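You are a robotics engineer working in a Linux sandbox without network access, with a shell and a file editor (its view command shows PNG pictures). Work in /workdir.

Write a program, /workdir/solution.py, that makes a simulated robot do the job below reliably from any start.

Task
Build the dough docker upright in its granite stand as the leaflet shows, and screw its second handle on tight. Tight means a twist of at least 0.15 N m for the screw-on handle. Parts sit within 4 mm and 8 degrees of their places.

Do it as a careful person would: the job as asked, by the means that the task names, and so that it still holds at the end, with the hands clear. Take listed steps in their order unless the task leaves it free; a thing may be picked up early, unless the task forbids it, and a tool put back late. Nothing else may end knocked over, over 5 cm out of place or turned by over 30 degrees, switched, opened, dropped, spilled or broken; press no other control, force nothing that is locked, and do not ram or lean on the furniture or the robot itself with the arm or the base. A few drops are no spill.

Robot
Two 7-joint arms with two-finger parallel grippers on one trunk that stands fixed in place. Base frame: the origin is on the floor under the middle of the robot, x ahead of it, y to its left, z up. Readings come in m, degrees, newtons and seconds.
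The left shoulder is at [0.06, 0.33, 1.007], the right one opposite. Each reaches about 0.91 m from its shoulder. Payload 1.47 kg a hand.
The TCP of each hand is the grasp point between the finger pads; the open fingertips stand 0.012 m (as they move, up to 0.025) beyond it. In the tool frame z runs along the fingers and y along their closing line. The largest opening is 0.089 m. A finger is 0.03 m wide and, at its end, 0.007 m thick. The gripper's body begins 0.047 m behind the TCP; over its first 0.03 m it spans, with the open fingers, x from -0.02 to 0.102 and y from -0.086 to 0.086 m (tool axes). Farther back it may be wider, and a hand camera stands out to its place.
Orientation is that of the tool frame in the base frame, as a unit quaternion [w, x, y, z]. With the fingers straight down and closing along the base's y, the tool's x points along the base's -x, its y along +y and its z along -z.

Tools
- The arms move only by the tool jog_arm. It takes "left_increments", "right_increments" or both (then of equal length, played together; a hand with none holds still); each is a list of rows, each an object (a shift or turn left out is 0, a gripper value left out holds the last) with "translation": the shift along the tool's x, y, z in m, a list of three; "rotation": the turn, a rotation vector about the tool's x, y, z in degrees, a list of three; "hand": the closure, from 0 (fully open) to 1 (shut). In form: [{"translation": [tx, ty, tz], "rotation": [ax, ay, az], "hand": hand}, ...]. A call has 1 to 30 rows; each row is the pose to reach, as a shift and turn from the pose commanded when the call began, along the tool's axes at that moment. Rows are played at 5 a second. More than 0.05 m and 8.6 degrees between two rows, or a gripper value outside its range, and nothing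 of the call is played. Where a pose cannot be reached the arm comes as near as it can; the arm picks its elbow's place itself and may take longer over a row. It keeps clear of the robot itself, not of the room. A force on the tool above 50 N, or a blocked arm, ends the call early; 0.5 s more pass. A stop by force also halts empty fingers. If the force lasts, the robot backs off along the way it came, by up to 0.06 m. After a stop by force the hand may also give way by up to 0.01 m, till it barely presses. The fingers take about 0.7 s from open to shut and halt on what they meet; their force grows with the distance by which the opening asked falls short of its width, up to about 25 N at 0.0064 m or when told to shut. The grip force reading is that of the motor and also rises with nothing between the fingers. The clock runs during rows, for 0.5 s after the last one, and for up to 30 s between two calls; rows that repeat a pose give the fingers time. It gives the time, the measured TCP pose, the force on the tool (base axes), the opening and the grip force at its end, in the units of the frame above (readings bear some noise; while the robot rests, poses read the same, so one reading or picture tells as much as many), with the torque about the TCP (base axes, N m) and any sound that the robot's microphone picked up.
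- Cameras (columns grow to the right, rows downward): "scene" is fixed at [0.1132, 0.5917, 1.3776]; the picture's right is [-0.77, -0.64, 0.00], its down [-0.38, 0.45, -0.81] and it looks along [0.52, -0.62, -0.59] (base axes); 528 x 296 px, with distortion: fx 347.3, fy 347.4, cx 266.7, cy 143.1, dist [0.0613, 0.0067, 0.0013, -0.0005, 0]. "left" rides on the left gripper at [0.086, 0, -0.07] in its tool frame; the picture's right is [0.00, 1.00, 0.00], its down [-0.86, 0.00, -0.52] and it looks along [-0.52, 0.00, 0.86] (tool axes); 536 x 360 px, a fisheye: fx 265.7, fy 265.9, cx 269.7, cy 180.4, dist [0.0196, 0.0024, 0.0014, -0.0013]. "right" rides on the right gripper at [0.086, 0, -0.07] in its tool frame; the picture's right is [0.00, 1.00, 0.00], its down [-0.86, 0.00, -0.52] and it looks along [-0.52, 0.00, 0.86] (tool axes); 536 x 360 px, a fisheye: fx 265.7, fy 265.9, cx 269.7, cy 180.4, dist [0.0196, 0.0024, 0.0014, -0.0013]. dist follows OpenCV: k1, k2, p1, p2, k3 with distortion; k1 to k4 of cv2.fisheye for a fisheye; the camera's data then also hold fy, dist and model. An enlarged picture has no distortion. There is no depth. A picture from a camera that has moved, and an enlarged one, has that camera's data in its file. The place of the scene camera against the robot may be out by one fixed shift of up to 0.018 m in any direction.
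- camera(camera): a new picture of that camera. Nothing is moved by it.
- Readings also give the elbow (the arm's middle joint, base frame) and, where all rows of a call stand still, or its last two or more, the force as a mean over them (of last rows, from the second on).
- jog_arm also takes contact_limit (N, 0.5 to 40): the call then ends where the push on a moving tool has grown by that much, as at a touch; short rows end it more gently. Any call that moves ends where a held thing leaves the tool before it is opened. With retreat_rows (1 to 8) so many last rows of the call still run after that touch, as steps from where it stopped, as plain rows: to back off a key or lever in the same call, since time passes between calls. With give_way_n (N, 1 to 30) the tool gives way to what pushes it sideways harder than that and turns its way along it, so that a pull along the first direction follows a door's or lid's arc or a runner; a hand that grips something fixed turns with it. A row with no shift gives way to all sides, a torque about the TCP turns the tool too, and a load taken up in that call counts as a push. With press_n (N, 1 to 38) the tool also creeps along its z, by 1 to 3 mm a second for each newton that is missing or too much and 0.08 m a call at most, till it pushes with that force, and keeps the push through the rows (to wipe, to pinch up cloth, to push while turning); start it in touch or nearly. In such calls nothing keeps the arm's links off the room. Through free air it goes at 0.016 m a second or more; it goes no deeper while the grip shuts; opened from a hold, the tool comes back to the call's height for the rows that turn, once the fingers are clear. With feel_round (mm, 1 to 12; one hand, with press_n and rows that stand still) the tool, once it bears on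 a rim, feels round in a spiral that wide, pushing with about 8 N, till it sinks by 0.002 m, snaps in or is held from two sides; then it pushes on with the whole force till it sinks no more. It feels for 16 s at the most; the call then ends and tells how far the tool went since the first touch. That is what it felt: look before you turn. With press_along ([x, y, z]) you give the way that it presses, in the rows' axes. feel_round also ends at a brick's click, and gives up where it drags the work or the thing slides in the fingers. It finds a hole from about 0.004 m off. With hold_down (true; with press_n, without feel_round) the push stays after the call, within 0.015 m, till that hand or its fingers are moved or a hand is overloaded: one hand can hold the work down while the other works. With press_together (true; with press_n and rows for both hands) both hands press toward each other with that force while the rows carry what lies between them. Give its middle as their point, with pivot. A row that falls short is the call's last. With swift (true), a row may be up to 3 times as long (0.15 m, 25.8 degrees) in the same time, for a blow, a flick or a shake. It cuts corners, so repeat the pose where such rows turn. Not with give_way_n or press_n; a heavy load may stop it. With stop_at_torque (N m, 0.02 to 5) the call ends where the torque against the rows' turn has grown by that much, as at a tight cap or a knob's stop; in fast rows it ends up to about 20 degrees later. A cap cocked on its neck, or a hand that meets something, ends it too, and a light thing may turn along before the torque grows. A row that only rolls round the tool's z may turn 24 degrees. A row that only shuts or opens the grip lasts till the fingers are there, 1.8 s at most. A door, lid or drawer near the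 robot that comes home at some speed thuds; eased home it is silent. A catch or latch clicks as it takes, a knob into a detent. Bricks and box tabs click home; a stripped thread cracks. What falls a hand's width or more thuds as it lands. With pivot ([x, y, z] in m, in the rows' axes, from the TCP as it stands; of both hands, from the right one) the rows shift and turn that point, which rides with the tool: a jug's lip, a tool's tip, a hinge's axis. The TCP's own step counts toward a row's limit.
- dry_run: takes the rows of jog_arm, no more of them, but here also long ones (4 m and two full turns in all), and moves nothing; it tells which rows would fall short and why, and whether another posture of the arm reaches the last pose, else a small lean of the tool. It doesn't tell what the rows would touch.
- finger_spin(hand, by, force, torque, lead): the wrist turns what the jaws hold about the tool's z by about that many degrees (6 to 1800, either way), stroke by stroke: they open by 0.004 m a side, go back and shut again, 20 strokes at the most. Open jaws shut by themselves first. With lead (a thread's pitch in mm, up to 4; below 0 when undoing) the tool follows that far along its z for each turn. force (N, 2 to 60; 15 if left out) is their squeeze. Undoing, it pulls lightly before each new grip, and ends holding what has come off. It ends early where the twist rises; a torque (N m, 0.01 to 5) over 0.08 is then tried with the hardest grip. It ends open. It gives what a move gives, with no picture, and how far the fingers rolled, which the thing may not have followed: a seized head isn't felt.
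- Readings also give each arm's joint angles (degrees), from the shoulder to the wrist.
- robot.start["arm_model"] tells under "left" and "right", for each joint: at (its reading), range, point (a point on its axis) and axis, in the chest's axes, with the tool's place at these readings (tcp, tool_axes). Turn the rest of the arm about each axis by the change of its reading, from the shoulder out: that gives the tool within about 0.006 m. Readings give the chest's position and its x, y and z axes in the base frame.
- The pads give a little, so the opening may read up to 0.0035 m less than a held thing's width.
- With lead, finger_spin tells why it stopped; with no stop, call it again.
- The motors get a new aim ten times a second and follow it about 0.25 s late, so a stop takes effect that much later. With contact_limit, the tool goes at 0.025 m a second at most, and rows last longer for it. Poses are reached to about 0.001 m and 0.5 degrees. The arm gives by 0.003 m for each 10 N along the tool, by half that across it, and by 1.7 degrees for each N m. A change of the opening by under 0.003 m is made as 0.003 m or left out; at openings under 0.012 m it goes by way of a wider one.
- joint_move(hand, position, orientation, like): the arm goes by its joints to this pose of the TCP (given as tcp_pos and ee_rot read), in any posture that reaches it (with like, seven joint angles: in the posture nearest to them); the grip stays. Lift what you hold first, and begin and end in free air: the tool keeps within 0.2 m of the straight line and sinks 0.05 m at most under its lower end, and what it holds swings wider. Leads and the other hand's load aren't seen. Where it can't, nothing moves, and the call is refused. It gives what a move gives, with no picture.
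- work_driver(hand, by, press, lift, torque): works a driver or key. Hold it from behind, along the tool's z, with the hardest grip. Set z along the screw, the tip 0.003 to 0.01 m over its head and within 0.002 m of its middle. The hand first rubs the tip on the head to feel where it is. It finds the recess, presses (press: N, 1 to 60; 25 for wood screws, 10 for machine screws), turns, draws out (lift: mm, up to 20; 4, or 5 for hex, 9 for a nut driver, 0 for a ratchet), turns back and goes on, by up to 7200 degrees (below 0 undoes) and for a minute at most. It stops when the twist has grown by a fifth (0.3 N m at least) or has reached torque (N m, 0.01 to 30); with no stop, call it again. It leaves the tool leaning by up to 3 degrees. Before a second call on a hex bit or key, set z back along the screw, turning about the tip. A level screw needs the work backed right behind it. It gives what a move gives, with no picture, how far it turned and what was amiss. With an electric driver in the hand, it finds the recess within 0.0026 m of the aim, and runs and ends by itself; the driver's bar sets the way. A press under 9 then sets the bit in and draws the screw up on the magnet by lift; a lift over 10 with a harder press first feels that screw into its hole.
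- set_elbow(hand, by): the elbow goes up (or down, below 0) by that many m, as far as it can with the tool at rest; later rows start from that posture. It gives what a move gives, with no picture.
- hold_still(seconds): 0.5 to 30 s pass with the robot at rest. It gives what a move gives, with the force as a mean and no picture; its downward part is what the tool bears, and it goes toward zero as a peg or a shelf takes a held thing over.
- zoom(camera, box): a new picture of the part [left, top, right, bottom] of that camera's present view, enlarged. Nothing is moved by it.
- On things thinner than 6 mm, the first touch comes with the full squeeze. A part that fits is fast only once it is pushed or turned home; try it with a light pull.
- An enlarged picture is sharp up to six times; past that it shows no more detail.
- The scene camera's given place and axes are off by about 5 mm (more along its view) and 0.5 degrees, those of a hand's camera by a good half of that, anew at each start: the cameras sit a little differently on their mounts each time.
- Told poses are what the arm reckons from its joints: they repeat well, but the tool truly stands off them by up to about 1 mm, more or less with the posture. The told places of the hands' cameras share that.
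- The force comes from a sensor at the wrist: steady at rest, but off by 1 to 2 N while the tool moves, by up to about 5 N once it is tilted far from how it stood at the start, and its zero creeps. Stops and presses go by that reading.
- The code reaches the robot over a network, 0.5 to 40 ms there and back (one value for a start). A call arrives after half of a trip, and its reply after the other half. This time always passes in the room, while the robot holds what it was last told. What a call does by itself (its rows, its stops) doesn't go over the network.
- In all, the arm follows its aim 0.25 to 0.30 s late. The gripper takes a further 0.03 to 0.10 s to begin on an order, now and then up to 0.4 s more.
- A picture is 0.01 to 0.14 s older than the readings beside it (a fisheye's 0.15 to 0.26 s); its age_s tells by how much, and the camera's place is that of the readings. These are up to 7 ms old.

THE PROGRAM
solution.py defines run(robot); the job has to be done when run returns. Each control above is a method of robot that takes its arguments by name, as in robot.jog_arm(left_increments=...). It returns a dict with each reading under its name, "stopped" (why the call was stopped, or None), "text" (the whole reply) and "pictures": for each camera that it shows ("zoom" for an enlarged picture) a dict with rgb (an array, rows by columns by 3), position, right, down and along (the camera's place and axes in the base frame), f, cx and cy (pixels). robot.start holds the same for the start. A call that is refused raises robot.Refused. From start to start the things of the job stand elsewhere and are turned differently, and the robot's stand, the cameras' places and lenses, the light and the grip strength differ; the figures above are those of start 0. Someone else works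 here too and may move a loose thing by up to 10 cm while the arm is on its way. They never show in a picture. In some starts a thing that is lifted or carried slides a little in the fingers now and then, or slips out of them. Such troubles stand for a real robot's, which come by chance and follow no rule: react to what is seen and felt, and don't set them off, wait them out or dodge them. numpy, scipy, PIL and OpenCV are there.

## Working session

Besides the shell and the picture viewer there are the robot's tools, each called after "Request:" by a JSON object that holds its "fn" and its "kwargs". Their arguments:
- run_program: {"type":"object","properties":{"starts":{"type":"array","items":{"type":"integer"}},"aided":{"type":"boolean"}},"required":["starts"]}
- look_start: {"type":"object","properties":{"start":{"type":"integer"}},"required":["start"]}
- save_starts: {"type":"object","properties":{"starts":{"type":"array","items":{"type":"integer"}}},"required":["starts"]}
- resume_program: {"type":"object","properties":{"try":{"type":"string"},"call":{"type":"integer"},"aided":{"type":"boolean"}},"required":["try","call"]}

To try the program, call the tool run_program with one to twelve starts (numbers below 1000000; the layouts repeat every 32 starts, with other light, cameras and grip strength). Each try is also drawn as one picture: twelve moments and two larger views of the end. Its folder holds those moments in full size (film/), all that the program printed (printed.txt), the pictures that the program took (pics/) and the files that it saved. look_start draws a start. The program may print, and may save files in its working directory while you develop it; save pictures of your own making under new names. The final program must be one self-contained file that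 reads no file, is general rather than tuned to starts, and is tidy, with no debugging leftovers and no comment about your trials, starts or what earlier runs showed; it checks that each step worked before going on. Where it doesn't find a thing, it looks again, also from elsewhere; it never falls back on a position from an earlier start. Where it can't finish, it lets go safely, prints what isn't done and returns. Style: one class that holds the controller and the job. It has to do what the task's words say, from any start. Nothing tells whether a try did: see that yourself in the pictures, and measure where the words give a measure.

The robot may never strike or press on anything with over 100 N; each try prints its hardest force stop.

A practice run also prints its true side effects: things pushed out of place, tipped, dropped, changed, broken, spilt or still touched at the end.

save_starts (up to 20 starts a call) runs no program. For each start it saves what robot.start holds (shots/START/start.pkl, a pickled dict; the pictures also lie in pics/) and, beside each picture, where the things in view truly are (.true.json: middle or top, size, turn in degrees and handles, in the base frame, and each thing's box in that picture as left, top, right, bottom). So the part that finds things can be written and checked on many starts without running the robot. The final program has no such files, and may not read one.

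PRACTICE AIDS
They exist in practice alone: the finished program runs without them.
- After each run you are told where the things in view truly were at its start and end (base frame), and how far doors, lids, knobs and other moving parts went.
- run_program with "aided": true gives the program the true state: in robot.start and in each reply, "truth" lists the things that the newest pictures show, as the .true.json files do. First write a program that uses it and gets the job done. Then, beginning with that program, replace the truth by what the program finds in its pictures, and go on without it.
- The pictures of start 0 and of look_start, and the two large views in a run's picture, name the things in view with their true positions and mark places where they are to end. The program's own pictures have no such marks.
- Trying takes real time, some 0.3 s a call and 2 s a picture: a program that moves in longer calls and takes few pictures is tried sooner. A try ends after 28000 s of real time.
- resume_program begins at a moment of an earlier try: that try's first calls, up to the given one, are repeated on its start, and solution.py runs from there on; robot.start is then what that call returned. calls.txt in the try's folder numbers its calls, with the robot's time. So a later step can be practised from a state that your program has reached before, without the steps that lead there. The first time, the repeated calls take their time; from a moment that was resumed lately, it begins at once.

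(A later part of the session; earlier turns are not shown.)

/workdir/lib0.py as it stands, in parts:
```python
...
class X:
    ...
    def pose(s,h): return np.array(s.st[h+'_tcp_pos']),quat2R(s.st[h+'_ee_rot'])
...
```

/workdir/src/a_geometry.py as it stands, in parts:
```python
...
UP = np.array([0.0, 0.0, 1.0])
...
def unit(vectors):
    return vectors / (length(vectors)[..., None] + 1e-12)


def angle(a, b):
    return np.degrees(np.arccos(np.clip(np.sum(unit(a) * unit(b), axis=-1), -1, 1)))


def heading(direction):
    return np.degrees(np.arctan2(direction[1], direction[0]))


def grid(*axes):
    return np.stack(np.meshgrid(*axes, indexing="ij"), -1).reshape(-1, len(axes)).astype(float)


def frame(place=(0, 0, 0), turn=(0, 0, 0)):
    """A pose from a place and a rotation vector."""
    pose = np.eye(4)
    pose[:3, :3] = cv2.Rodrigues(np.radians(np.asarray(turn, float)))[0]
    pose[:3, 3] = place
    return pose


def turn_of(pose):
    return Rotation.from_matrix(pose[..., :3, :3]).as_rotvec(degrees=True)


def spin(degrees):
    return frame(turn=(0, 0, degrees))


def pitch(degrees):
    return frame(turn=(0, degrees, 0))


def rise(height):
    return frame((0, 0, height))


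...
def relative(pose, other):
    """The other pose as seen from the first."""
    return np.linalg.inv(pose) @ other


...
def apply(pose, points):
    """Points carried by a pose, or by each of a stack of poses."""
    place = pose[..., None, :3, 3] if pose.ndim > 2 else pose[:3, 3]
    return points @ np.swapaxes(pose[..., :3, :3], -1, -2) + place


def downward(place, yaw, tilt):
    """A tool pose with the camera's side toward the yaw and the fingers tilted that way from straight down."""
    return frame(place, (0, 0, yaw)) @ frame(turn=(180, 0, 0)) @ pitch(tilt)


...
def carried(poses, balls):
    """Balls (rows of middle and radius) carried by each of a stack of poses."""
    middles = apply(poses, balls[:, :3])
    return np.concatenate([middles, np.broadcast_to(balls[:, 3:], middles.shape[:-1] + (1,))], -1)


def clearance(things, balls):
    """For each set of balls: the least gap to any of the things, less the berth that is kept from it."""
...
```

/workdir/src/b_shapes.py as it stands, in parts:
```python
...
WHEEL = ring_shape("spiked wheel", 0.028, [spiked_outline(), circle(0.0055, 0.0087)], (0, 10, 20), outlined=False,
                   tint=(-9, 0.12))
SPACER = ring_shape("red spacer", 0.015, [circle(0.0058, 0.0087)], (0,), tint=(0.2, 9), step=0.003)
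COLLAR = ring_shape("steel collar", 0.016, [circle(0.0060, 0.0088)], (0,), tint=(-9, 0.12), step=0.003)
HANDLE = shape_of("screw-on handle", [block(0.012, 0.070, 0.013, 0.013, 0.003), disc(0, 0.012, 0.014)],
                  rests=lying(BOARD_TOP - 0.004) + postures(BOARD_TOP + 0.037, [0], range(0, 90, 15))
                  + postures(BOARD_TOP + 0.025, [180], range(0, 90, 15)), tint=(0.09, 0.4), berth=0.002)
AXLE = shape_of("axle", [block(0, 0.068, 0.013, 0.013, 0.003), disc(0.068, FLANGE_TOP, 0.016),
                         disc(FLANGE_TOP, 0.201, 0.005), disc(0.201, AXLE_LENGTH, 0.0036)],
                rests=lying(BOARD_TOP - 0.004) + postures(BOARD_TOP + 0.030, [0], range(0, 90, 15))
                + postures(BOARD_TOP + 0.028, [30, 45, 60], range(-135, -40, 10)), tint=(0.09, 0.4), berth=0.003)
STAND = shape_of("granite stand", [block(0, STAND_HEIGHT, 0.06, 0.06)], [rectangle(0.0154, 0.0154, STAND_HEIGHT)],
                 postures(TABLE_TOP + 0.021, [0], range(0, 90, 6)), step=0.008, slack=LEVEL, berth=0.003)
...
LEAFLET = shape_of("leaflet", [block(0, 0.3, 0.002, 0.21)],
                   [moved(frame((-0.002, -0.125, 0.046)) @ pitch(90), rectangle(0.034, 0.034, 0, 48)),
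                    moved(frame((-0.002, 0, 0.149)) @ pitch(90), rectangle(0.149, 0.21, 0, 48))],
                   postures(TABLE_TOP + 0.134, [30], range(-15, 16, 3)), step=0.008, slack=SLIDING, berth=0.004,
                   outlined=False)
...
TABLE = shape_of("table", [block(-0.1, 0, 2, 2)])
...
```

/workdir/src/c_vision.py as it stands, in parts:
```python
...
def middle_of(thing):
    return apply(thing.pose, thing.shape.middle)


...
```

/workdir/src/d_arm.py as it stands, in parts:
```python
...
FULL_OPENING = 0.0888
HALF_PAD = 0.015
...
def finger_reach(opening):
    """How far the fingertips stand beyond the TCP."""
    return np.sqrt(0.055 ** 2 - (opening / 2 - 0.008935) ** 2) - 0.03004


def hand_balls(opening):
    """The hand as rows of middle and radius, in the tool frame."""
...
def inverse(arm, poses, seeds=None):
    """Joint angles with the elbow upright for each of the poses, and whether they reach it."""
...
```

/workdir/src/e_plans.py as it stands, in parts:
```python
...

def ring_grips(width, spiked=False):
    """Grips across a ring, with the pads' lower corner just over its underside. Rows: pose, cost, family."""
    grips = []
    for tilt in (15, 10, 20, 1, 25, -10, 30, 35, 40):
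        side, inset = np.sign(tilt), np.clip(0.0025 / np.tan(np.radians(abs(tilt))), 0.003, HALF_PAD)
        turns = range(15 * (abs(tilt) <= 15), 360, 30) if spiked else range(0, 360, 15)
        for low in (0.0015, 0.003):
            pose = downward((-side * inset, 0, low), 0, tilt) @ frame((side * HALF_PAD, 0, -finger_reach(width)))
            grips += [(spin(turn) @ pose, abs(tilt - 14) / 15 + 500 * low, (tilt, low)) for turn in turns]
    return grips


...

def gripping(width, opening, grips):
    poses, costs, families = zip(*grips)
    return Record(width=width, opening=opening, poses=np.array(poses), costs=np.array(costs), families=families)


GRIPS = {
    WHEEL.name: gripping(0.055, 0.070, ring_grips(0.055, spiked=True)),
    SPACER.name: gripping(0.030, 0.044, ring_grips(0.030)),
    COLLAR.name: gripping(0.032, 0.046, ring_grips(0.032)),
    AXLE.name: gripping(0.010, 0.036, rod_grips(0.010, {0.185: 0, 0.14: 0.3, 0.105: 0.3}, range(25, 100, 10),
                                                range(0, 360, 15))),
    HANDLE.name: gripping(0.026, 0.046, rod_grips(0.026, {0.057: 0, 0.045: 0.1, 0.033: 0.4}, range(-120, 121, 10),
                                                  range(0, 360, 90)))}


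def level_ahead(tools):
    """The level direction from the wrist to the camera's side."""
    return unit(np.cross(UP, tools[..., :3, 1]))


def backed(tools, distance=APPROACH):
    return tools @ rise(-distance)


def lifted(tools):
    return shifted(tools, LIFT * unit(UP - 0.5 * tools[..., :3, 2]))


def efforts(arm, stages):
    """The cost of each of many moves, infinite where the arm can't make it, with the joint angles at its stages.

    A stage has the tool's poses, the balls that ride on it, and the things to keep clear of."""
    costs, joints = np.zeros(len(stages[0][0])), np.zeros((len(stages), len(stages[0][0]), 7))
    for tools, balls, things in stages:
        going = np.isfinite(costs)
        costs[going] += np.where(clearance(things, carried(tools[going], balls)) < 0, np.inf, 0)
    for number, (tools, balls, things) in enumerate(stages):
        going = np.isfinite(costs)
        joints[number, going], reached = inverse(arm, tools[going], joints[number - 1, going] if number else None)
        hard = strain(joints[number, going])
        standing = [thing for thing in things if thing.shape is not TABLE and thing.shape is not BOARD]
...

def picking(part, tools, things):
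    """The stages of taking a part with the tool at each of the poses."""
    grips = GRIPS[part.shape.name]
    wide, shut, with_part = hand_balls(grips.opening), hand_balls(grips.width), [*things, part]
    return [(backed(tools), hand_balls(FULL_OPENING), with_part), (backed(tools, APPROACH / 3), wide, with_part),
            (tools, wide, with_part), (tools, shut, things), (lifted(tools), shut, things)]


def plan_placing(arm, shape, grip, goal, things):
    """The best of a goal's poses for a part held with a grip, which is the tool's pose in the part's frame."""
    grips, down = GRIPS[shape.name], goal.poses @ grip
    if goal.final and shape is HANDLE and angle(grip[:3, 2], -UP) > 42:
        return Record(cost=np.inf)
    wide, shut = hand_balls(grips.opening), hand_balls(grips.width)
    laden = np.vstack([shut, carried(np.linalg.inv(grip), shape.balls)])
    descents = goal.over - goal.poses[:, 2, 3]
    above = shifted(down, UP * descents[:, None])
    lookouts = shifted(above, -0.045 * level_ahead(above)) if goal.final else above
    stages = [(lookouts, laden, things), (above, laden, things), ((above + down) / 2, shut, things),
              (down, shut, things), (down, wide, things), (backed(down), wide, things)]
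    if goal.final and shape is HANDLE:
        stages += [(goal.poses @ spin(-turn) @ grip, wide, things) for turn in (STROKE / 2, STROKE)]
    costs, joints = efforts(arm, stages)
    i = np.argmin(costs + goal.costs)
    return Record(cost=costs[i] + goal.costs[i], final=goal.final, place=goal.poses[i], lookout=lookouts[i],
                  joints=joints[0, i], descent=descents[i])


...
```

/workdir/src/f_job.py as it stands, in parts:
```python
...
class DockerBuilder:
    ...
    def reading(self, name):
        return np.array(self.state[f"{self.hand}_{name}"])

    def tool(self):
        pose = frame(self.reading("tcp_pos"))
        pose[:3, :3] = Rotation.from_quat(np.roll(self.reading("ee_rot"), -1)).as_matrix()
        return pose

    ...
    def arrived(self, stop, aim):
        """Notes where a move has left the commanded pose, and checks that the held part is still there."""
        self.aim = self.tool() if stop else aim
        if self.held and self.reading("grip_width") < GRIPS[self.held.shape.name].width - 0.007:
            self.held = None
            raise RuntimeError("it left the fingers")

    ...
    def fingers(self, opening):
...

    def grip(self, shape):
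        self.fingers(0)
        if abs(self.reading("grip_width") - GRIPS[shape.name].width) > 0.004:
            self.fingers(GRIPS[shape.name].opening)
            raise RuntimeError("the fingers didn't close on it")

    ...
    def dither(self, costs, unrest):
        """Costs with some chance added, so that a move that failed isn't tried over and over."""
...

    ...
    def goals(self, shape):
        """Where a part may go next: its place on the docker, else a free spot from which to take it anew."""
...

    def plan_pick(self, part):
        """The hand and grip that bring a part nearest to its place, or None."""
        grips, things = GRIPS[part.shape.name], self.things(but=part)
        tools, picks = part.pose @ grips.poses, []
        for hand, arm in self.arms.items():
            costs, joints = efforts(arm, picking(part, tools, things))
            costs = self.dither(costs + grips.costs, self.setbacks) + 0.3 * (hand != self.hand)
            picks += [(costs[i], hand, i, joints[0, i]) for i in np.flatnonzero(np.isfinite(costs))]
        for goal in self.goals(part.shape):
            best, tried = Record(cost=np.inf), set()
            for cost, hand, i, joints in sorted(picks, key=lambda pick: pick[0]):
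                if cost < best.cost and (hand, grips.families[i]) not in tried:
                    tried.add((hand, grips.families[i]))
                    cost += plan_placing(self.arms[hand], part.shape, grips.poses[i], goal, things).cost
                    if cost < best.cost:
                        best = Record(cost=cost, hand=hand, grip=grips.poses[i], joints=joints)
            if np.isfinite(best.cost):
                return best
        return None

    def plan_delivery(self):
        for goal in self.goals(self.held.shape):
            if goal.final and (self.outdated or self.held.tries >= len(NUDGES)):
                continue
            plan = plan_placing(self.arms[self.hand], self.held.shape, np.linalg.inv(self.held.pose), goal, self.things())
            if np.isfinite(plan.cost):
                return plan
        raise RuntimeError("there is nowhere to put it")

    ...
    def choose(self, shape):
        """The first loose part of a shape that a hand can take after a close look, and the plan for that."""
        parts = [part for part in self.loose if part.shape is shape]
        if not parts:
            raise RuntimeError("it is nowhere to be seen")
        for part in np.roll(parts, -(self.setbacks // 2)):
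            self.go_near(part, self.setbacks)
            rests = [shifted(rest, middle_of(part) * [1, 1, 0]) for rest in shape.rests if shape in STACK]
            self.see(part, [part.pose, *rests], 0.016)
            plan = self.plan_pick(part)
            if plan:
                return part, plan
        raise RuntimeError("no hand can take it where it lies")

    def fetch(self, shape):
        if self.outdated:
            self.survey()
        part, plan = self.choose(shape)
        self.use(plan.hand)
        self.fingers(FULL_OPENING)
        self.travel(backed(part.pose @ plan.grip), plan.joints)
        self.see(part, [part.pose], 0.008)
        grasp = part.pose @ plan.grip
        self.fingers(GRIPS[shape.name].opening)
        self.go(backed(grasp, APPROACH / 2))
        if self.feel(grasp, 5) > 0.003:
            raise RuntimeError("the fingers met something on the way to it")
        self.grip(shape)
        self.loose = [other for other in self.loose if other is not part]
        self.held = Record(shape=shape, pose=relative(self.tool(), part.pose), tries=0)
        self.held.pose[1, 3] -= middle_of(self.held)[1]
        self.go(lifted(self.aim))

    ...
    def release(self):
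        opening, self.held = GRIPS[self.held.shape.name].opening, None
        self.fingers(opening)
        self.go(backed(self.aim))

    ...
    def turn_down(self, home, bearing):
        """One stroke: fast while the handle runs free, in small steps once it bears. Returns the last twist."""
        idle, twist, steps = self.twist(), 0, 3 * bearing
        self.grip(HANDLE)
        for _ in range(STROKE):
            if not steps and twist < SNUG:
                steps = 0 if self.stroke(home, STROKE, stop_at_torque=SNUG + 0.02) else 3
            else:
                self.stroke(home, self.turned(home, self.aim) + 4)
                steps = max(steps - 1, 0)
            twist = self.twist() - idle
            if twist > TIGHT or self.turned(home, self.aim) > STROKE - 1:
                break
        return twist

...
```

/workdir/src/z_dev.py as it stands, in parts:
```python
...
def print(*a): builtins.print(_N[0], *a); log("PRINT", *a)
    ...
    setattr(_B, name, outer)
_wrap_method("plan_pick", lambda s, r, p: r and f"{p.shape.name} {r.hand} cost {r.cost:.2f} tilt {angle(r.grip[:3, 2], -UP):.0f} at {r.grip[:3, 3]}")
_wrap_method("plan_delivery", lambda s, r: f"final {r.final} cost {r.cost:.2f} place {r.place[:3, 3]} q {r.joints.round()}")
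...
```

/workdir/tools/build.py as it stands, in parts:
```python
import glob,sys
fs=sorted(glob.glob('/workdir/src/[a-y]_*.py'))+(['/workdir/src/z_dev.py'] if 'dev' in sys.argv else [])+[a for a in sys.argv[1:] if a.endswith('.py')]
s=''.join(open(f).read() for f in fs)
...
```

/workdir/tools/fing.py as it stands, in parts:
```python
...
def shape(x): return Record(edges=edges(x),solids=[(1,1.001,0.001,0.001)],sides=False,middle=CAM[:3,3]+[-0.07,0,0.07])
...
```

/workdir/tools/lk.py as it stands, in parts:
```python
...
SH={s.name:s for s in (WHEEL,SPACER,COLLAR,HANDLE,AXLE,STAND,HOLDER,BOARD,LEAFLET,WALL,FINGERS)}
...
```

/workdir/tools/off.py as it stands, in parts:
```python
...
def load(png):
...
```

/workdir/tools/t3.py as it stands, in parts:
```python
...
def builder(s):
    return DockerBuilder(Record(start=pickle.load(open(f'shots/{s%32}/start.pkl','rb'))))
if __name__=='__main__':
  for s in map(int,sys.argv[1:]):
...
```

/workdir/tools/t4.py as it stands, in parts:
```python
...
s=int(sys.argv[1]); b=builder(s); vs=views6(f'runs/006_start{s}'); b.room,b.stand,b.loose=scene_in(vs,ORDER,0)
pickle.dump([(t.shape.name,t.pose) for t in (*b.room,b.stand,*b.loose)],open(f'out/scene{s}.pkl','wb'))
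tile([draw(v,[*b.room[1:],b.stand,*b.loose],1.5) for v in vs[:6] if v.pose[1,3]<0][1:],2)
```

View /workdir/out/m.png

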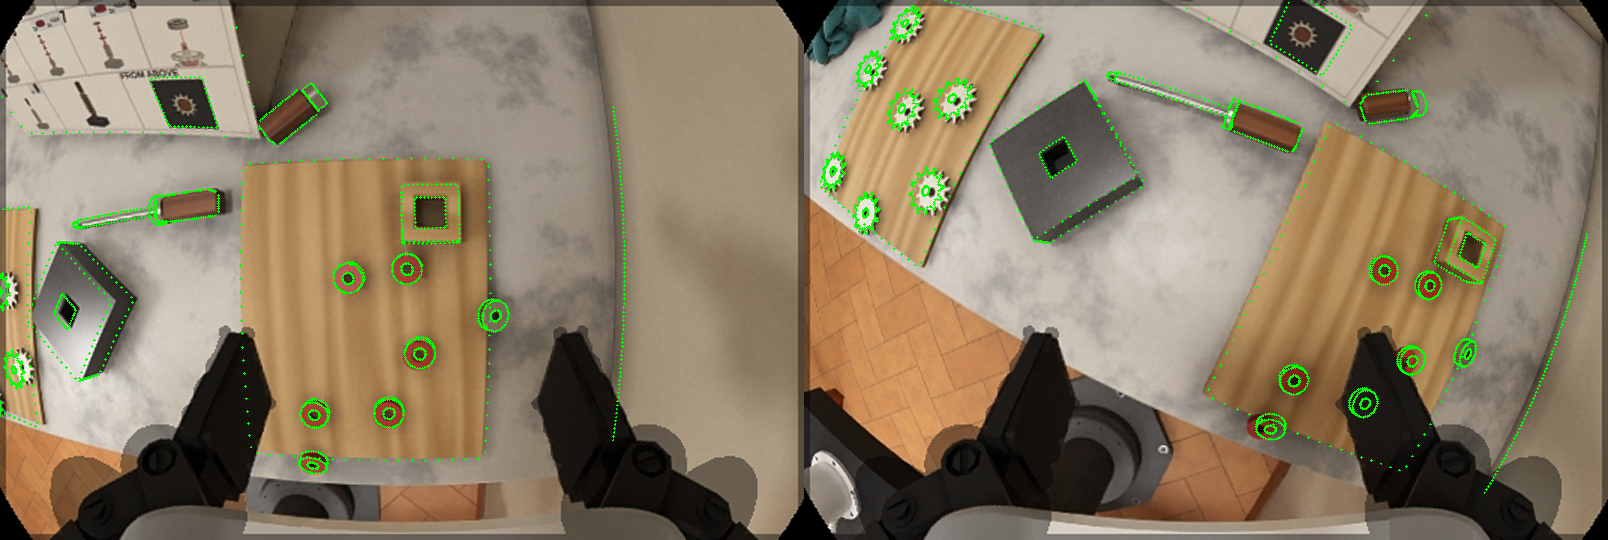

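```bash
cd /workdir; cat out/a.txt | grep -v -E "spacer|wheel" | cut -c1-150
```

```text
start 6 22
   board           [ 0.544 -0.315  0.744] sup 0.62 tilt 0 hd 0 
   board           [0.546 0.317 0.744] sup 0.62 tilt 0 hd 0 
   wall            [ 0.584 -1.095  1.74 ] sup 0.66 tilt 0 hd 0 
   leaflet         [0.816 0.046 0.875] sup 0.70 tilt 30 hd -3 
   wooden holder   [ 0.642 -0.386  0.763] sup 0.54 tilt 0 hd 2 
   granite stand   [0.592 0.049 0.761] sup 0.49 tilt 0 hd 37 err [ 5 -1  0] T0
   axle            [ 0.663 -0.519  0.828] sup 0.41 tilt 47 hd -81 err [7 3 7] T46
   screw-on handle [ 0.644 -0.178  0.763] sup 0.58 tilt 95 hd -92 
   steel collar    [ 0.377 -0.319  0.751] sup 0.52 tilt 24 hd 180 err [6 0 1] T21
   axle right cost 1.15 tilt 75 [-0.009  0.     0.107] final True [0.592 0.049 0.748] [ 34.  35.   0. 136.  -3. -66.   1.] 1.7s
   steel collar left cost 1.45 tilt 15 [-0.001 -0.001  0.029] final True [0.592 0.05  0.943] [ 29.   5.  -0. 111.  -2.  50.   7.] 1.5s
   screw-on handle right cost 3.70 tilt 80 [-0.015  0.     0.048] final False [0.424 0.125 0.74 ] [ 77.  52.  -0.  86. -71.  94. 140.] 6.9s
start 3 22
   board           [ 0.691 -0.413  0.744] sup 0.59 tilt 0 hd 0 
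   board           [0.691 0.213 0.744] sup 0.59 tilt 0 hd -0 
   wall            [ 0.731 -1.194  1.74 ] sup 0.72 tilt 0 hd 0 
   leaflet         [ 0.976 -0.058  0.875] sup 0.73 tilt 30 hd -0 
   wooden holder   [ 0.791 -0.482  0.762] sup 0.58 tilt 0 hd 1 
   granite stand   [ 0.703 -0.112  0.761] sup 0.68 tilt 0 hd 60 err [-2  1  0] T0
   axle            [ 0.898 -0.351  0.839] sup 0.65 tilt 1 hd 3 err [ 5  1 -6] T0
   screw-on handle [ 0.763 -0.29   0.759] sup 0.62 tilt 91 hd 63 
   steel collar    [ 0.548 -0.548  0.75 ] sup 0.75 tilt 24 hd -90 err [ 3  2 -1] T25
   axle right cost 0.64 tilt 45 [-0.005  0.003  0.191] final True [ 0.703 -0.112  0.748] [ 38.  45.  -0.  58. -45.  86. 105.] 5.3s
   steel collar right cost 1.22 tilt 15 [-0.001 -0.001  0.029] final True [ 0.703 -0.112  0.942] [19. 19. -0. 91. -1. 55.  4.] 1.3s
   screw-on handle right cost 2.18 tilt 90 [-0.02   0.     0.057] final False [0.607 0.007 0.754] [32. 32. -0. 99.  0. 49.  2.] 5.7s
```

```bash
cd /workdir; cat > tools/t5.py <<'E'
from t3 import *
from lk import SH
SH['table']=TABLE
def scene(s):
    b=builder(s); T=[Record(shape=SH[n],pose=p) for n,p in pickle.load(open(f'out/scene{s}.pkl','rb'))]
    k=[t.shape is STAND for t in T].index(True); b.room,b.stand,b.loose=T[:k],T[k],[t for t in T[k+1:] if t.shape is HANDLE]; return b
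if __name__=='__main__':
  b=scene(9); h=b.loose[0]; print(h.pose.round(3))
  ax=unit(h.pose[:3,2]*[1,1,0]); c=middle_of(h); c[2]=0.754
  h.pose=frame(c,(0,0,heading(ax)))@pitch(90)@frame(-HANDLE.middle)
  things=b.things(but=h); g=GRIPS[HANDLE.name]
  for arm in ('right',):
   for yaw in (0,-15,15,-30,30):
    for roll in (0,-15,15,-30,30):
      g.opening=0.046+0.0005*abs(yaw)
      P=[]
      for p in g.poses:
          piv=np.array([0,0,0.0]); tip=apply(p,np.array([0,0,finger_reach(0.026)-0.008])); piv[2]=tip[2]
          P.append(frame(piv)@spin(roll)@frame(turn=yaw*p[:3,:3]@[0,0,1])@frame(-piv)@p)
      costs,j=efforts(b.arms[arm],picking(h,h.pose@np.array(P),things)); i=costs.argmin()
      print(arm,yaw,roll,np.isfinite(costs).sum(),costs[i].round(2),g.families[i],j[2,i].round())
E
python tools/t5.py
```

```text
[[-0.012 -0.797 -0.604  0.922]
 [-0.083 -0.602  0.794 -0.221]
 [-0.996  0.06  -0.059  0.76 ]
 [ 0.     0.     0.     1.   ]]
right 0 0 0 inf (0.057, -120, 0.016, 0) [0. 0. 0. 0. 0. 0. 0.]
right 0 -15 0 inf (0.057, -120, 0.016, 0) [0. 0. 0. 0. 0. 0. 0.]
right 0 15 0 inf (0.057, -120, 0.016, 0) [0. 0. 0. 0. 0. 0. 0.]
right 0 -30 0 inf (0.057, -120, 0.016, 0) [0. 0. 0. 0. 0. 0. 0.]
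right 0 30 0 inf (0.057, -120, 0.016, 0) [0. 0. 0. 0. 0. 0. 0.]
right -15 0 0 inf (0.057, -120, 0.016, 0) [0. 0. 0. 0. 0. 0. 0.]
right -15 -15 0 inf (0.057, -120, 0.016, 0) [0. 0. 0. 0. 0. 0. 0.]
right -15 15 0 inf (0.057, -120, 0.016, 0) [0. 0. 0. 0. 0. 0. 0.]
right -15 -30 0 inf (0.057, -120, 0.016, 0) [0. 0. 0. 0. 0. 0. 0.]
right -15 30 0 inf (0.057, -120, 0.016, 0) [0. 0. 0. 0. 0. 0. 0.]
right 15 0 0 inf (0.057, -120, 0.016, 0) [0. 0. 0. 0. 0. 0. 0.]
right 15 -15 0 inf (0.057, -120, 0.016, 0) [0. 0. 0. 0. 0. 0. 0.]
right 15 15 0 inf (0.057, -120, 0.016, 0) [0. 0. 0. 0. 0. 0. 0.]
right 15 -30 0 inf (0.057, -120, 0.016, 0) [0. 0. 0. 0. 0. 0. 0.]
right 15 30 0 inf (0.057, -120, 0.016, 0) [0. 0. 0. 0. 0. 0. 0.]
right -30 0 0 inf (0.057, -120, 0.016, 0) [0. 0. 0. 0. 0. 0. 0.]
right -30 -15 0 inf (0.057, -120, 0.016, 0) [0. 0. 0. 0. 0. 0. 0.]
right -30 15 0 inf (0.057, -120, 0.016, 0) [0. 0. 0. 0. 0. 0. 0.]
right -30 -30 0 inf (0.057, -120, 0.016, 0) [0. 0. 0. 0. 0. 0. 0.]
right -30 30 0 inf (0.057, -120, 0.016, 0) [0. 0. 0. 0. 0. 0. 0.]
right 30 0 0 inf (0.057, -120, 0.016, 0) [0. 0. 0. 0. 0. 0. 0.]
right 30 -15 0 inf (0.057, -120, 0.016, 0) [0. 0. 0. 0. 0. 0. 0.]
right 30 15 0 inf (0.057, -120, 0.016, 0) [0. 0. 0. 0. 0. 0. 0.]
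right 30 -30 0 inf (0.057, -120, 0.016, 0) [0. 0. 0. 0. 0. 0. 0.]
right 30 30 0 inf (0.057, -120, 0.016, 0) [0. 0. 0. 0. 0. 0. 0.]
```

```bash
cd /workdir; cat > tools/t6.py <<'E'
from t5 import *
b=scene(9); h=b.loose[0]; things=b.things(but=h); arm=b.arms['right']
ax=unit(h.pose[:3,2]*[1,1,0]); print(heading(ax))
for along in (0.0,-0.02):
  c=middle_of(h)*[1,1,0]+ax*along+UP*0.775; print(c)
  for tilt in (10,20,30,40,50,60):
    tools=np.array([downward(c,y,tilt) for y in range(-70,71,10)])
    j,ok=inverse(arm,tools); cl=clearance([t for t in things if t.shape is LEAFLET],carried(backed(tools,0.02),hand_balls(0.046)))
    cl2=clearance([t for t in things if t.shape is LEAFLET],carried(backed(tools,0.06),hand_balls(FULL_OPENING)))
    print(tilt,' '.join('%s%3d/%3d/%3d'%('+' if o else '-',q[3],1000*g,1000*g2) for o,q,g,g2 in zip(ok,j,cl,cl2)))
print([ (t.shape.name,t.pose.round(3)) for t in things if t.shape is LEAFLET])
E
python tools/t6.py
```

```text
127.26809187669237
[ 0.89768703 -0.18883155  0.775     ]
10 - 30/-18/-20 - 30/-24/-11 - 30/-20/ -8 - 30/-16/ -8 - 30/-11/ -5 - 30/ -8/  0 - 30/ -6/  7 - 30/ -9/  0 - 30/-21/ -4 - 30/-27/ -2 - 30/-21/  2 - 30/-14/  9 - 30/ -5/ 17 - 30/  3/ 25 - 30/  9/ 31
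20 - 30/-21/-14 - 30/-21/ -9 - 30/-17/ -9 - 30/-11/ -5 - 30/ -9/  0 - 30/ -8/  7 - 30/ -6/ 15 - 30/ -7/ 22 - 30/ -6/ 24 - 30/ -7/ 24 - 30/ -4/ 26 - 30/ -1/ 29 - 30/  1/ 34 - 30/  6/ 38 - 30/ 10/ 38
30 - 30/-23/-11 - 30/-20/ -9 - 35/-14/ -6 - 46/ -8/  0 - 30/ -9/  6 - 30/ -7/ 14 - 30/ -6/ 22 - 30/ -6/ 29 - 34/ -7/ 35 - 30/ -7/ 40 - 30/ -2/ 45 - 30/  0/ 49 - 30/  3/ 53 - 45/  7/ 52 - 34/ 12/ 46
40 - 30/-24/-10 - 30/-18/ -9 - 43/-12/ -4 - 50/ -9/  3 - 58/ -8/ 12 - 32/ -7/ 20 + 31/ -6/ 28 + 40/ -6/ 35 + 42/ -7/ 40 + 40/ -5/ 45 + 30/ -1/ 50 - 30/  1/ 54 - 58/  5/ 58 - 50/  9/ 59 - 42/ 13/ 54
50 - 30/-23/-11 - 30/-18/ -9 - 30/-11/  0 - 30/ -9/  7 - 30/ -6/ 16 + 36/ -8/ 25 + 44/ -6/ 33 + 48/ -7/ 39 + 53/ -7/ 45 + 48/ -3/ 49 + 44/  0/ 53 + 35/  3/ 58 - 30/  7/ 62 - 30/ 11/ 65 - 30/ 15/ 61
60 - 30/-21/-14 - 30/-19/ -9 - 30/-12/ -2 - 30/ -9/  8 - 30/ -6/ 18 + 41/ -8/ 27 + 45/ -5/ 36 + 42/ -6/ 42 + 55/ -5/ 47 + 42/ -1/ 52 + 45/  2/ 56 + 41/  5/ 61 - 30/  9/ 65 - 30/ 13/ 69 - 30/ 17/ 68
[ 0.90979794 -0.20474777  0.775     ]
10 - 58/-16/-17 - 30/-19/-24 - 30/-18/-15 - 30/-23/ -9 - 30/-15/ -8 - 30/-11/ -9 - 30/ -8/ -4 - 30/ -4/  2 - 30/ -4/ -3 - 30/-15/-10 - 30/-25/ -9 - 30/-26/ -3 - 30/-18/  4 - 30/ -8/ 13 - 30/  1/ 22
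20 - 30/-22/-22 - 30/-16/-16 - 30/-24/ -8 - 30/-16/ -9 - 30/-13/ -9 - 30/-10/ -4 - 30/ -5/  3 - 30/  0/  9 - 30/  0/ 16 - 30/ -6/ 18 - 30/ -9/ 18 - 40/ -8/ 20 - 30/ -3/ 23 - 30/  3/ 27 - 30/ 10/ 31
30 - 30/-20/-24 - 30/-20/-11 - 32/-20/ -9 - 44/-16/ -8 - 30/-13/ -5 - 30/ -7/  2 - 30/ -1/ 10 - 30/  4/ 16 - 30/  8/ 23 - 30/  8/ 29 - 30/  7/ 35 - 30/  7/ 41 - 30/ 10/ 47 - 41/ 14/ 47 - 30/ 19/ 48
40 - 30/-19/-23 - 30/-21/ -9 - 30/-18/ -9 - 49/-18/ -6 - 56/-12/  0 - 30/ -5/  7 - 30/  0/ 15 - 30/  7/ 22 - 30/  8/ 29 - 30/  8/ 35 - 48/  7/ 41 - 58/  8/ 48 - 55/ 11/ 54 - 47/ 15/ 59 - 30/ 20/ 65
50 - 30/-20/-24 - 30/-22/ -9 - 30/-19/ -8 - 30/-17/ -4 - 40/-11/  3 - 30/ -4/ 12 + 37/  2/ 20 + 43/  8/ 27 + 46/  8/ 33 + 41/  8/ 40 + 34/  7/ 46 - 30/  9/ 53 - 30/ 12/ 59 - 30/ 17/ 65 - 30/ 22/ 70
60 - 30/-22/-22 - 30/-21/ -9 - 30/-19/ -8 - 30/-17/ -4 - 35/-10/  5 + 34/ -4/ 15 + 39/  2/ 23 - 41/  8/ 30 + 47/  8/ 37 + 37/  8/ 44 + 38/  8/ 50 - 30/ 10/ 57 - 30/ 14/ 63 - 30/ 19/ 70 - 30/ 24/ 75
[('leaflet', array([[ 0.854,  0.155,  0.497,  0.913],
       [-0.137,  0.988, -0.073,  0.05 ],
       [-0.502, -0.006,  0.865,  0.746],
       [ 0.   ,  0.   ,  0.   ,  1.   ]]))]
```

```bash
cd /workdir; python - <<'E'
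def rep(a,b):
    global s
    assert a in s,a
    s=s.replace(a,b)
p='src/e_plans.py'; s=open(p).read()
old=s[s.index("def ring_grips"):s.index("def level_ahead")]
new='''def gripping(width, opening, grips):
    """A kind of grip. Each has the tool's pose in the part's frame before and after the jaws have squared the
    part up, a cost, and a family within which the part can be put in the same places."""
    poses, holds, costs, families = zip(*grips)
    return Record(width=width, opening=opening, poses=np.array(poses), holds=np.array(holds), costs=np.array(costs),
                  families=families)


def ring_grips(width, spiked=False):
    """Grips across a ring, with the pads' lower corner just over its underside."""
    grips = []
    for tilt, low in grid((15, 10, 20, 1, 25, -10, 30, 35, 40, 50), (0.0015, 0.003)):
        side, inset = np.sign(tilt), np.clip(0.0025 / np.tan(np.radians(abs(tilt))), 0.003, HALF_PAD)
        turns = range(15 * int(abs(tilt) <= 15), 360, 30) if spiked else range(0, 360, 15)
        pose = downward((-side * inset, 0, low), 0, tilt) @ frame((side * HALF_PAD, 0, -finger_reach(width)))
        grips += [(spin(turn) @ pose, spin(turn) @ pose, abs(tilt - 14) / 15 + 500 * low, (tilt, low)) for turn in turns]
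    return gripping(width, width + 0.015, grips)


def rod_grips(width, opening, heights, tilts, turns, skews=(0,), across=np.eye(4)):
    """Grips on a rod, at heights along it (each with a cost) and with the fingertips more or less past its axis.

    A skew is a turn about the upright of a lying rod; across turns the jaws to close another way."""
    grips = []
    for height, tilt, depth, turn, skew in grid(list(heights), tilts, (0.016, 0.010, 0.005, 0.001), turns, skews):
        hold = across @ downward((0, 0, 0), turn, tilt) @ rise(depth - finger_reach(width))
        cost = heights[height] + abs(tilt - 20) / 100 + 80 * (0.016 - depth) + abs(skew) / 30
        grips.append((frame((0, 0, height), (skew, 0, 0)) @ hold, rise(height) @ hold, cost,
                      (height, tilt, depth, turn % 90)))
    return gripping(width, opening, grips)


GRIPS = {
    WHEEL.name: [ring_grips(0.055, spiked=True)],
    SPACER.name: [ring_grips(0.030)],
    COLLAR.name: [ring_grips(0.032)],
    AXLE.name: [rod_grips(0.010, 0.036, {0.185: 0, 0.14: 0.3, 0.105: 0.3}, range(25, 100, 10), range(0, 360, 15))],
    HANDLE.name: [rod_grips(0.026, 0.046, {0.057: 0, 0.045: 0.1, 0.033: 0.4}, range(-120, 121, 10), range(0, 360, 90)),
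                  rod_grips(0.026, 0.056, {0.052: 0, 0.033: 0}, range(-150, 151, 10), (0, 180), (-20, 0, 20)),
                  rod_grips(0.070, 0.086, {0.035: 0}, range(-180, 180, 10), (0, 180), (-14, -7, 0, 7, 14),
                            frame(turn=(90, 0, 0)))]}


'''
s=s.replace(old,new)
rep('''def picking(part, tools, things):
    """The stages of taking a part with the tool at each of the poses."""
    grips = GRIPS[part.shape.name]
''','''def picking(part, grips, things):
    """The stages of taking a part with each of the grips."""
    tools = part.pose @ grips.poses
''')
rep('''def plan_placing(arm, shape, grip, goal, things):
    """The best of a goal's poses for a part held with a grip, which is the tool's pose in the part's frame."""
    grips, down = GRIPS[shape.name], goal.poses @ grip
''','''def plan_placing(arm, held, goal, things):
    """The best of a goal's poses for a held part, whose pose is given in the tool frame."""
    shape, grips, grip = held.shape, held.grips, np.linalg.inv(held.pose)
    down = goal.poses @ grip
''')
rep("carried(np.linalg.inv(grip), shape.balls)","carried(held.pose, shape.balls)")
open(p,'w').write(s)

p='src/f_job.py'; s=open(p).read()
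rep("GRIPS[self.held.shape.name].width","self.held.grips.width")
rep('''    def grip(self, shape):
        self.fingers(0)
        if abs(self.reading("grip_width") - GRIPS[shape.name].width) > 0.004:
            self.fingers(GRIPS[shape.name].opening)
''','''    def grip(self, grips):
        self.fingers(0)
        if abs(self.reading("grip_width") - grips.width) > 0.004:
            self.fingers(grips.opening)
''')
old=s[s.index("    def plan_pick"):s.index("    def plan_delivery")]
new='''    def plan_pick(self, part, grips):
        """The hand and the grip of a kind that bring a part nearest to its place, or None."""
        things, picks = self.things(but=part), []
        for hand, arm in self.arms.items():
            costs, joints = efforts(arm, picking(part, grips, things))
            costs = self.dither(costs + grips.costs, self.setbacks) + 0.3 * (hand != self.hand)
            picks += [(costs[i], hand, i, joints[0, i]) for i in np.flatnonzero(np.isfinite(costs))]
        for goal in self.goals(part.shape):
            best, tried = Record(cost=np.inf), set()
            for cost, hand, i, joints in sorted(picks, key=lambda pick: pick[0]):
                if cost < best.cost and (hand, grips.families[i]) not in tried:
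                    tried.add((hand, grips.families[i]))
                    held = Record(shape=part.shape, grips=grips, pose=np.linalg.inv(grips.holds[i]), tries=0)
                    cost += plan_placing(self.arms[hand], held, goal, things).cost
                    if cost < best.cost:
                        best = Record(cost=cost, hand=hand, grip=grips.poses[i], joints=joints, held=held)
            if np.isfinite(best.cost):
                return best
        return None

'''
s=s.replace(old,new)
rep("plan_placing(self.arms[self.hand], self.held.shape, np.linalg.inv(self.held.pose), goal, self.things())","plan_placing(self.arms[self.hand], self.held, goal, self.things())")
rep('''            plan = self.plan_pick(part)
            if plan:
                return part, plan
''','''            for grips in GRIPS[shape.name]:
                plan = self.plan_pick(part, grips)
                if plan:
                    return part, plan
''')
rep("self.fingers(GRIPS[shape.name].opening)","self.fingers(plan.held.grips.opening)")
rep('''        self.grip(shape)
        self.loose = [other for other in self.loose if other is not part]
        self.held = Record(shape=shape, pose=relative(self.tool(), part.pose), tries=0)
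        self.held.pose[1, 3] -= middle_of(self.held)[1]
''','''        self.grip(plan.held.grips)
        self.held, self.loose = plan.held, [other for other in self.loose if other is not part]
        self.held.pose[:3, 3] += relative(self.tool(), grasp)[:3, 3] * [1, 0, 1]
''')
rep("GRIPS[self.held.shape.name].opening","self.held.grips.opening")
rep("self.grip(HANDLE)","self.grip(GRIPS[HANDLE.name][0])")
open(p,'w').write(s)
p='src/z_dev.py'; s=open(p).read()
rep('lambda s, r, p: r and f"{p.shape.name} {r.hand}','lambda s, r, p, g: r and f"{p.shape.name} w {g.width} {r.hand}')
open(p,'w').write(s)
E
cat > tools/t7.py <<'E'
from t5 import *
b=scene(9); h=b.loose[0]; ax=unit(h.pose[:3,2]*[1,1,0]); c=middle_of(h); c[2]=0.754
for dx,dh in ((0,0),(0.005,0),(-0.004,0),(0,20),(0,40),(0,-20),(0,-40)):
  h.pose=frame(c+[dx,-0.03*(dh!=0),0],(0,0,heading(ax)+dh))@pitch(90)@frame(-HANDLE.middle)
  for g in GRIPS[HANDLE.name]:
    t0=time.time(); r=b.plan_pick(h,g)
    if r:
        T=h.pose@r.grip; b.hand=r.hand; b.held=r.held; b.outdated=False; d=b.plan_delivery()
        print(dx,dh,g.width,g.opening,'cost %.2f'%r.cost,'tilt %.0f'%angle(T[:3,2],-UP),'skew',turn_of(r.held.pose@r.grip).round(),r.joints.round(),d.place[:3,2:].T.round(2).tolist(),'%.1fs'%(time.time()-t0)); break
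  else: print(dx,dh,'none')
E
time python tools/t7.py
```

```text
0 0 none
0.005 0 none
-0.004 0 0.07 0.086 cost 4.21 tilt 50 skew [ 5. -0. -4.] [  2.  62.  -0.  62.  68.  34. -95.] [[-0.5, 0.87, 0.0], [0.59, -0.06, 0.75]] 1.1s
0 20 0.026 0.046 cost 2.91 tilt 50 skew [ 0.  0. -0.] [ 18.  61.   0.  64. -67.  40.  99.] [[0.0, 0.0, 1.0], [0.57, -0.03, 0.74]] 1.5s
0 40 0.026 0.046 cost 2.93 tilt 40 skew [-0. -0. -0.] [  10.   56.    0.   71.  -44.   21. -120.] [[0.0, 0.0, 1.0], [0.57, -0.03, 0.74]] 2.4s
0 -20 0.07 0.086 cost 4.40 tilt 50 skew [11. -0. -9.] [  4.  58.  -0.  71.  77.  21. -94.] [[-0.5, 0.87, 0.0], [0.59, -0.06, 0.75]] 1.6s
0 -40 0.07 0.086 cost 4.57 tilt 40 skew [-4.  0.  5.] [  8.  57.   0.  70. -41.  18.  53.] [[-1.0, 0.0, 0.0], [0.61, -0.03, 0.75]] 1.6s
real	0m16.001s
user	0m14.352s
sys	0m0.739s
```

```bash
cd /workdir && ls && wc -l src/*.py
```

```text
lib0.py
old
out
pics
runs
shots
solution.py
src
start0
tools
  145 src/a_geometry.py
  126 src/b_shapes.py
  265 src/c_vision.py
   80 src/d_arm.py
  156 src/e_plans.py
  503 src/f_job.py
   67 src/z_dev.py
 1342 total
```

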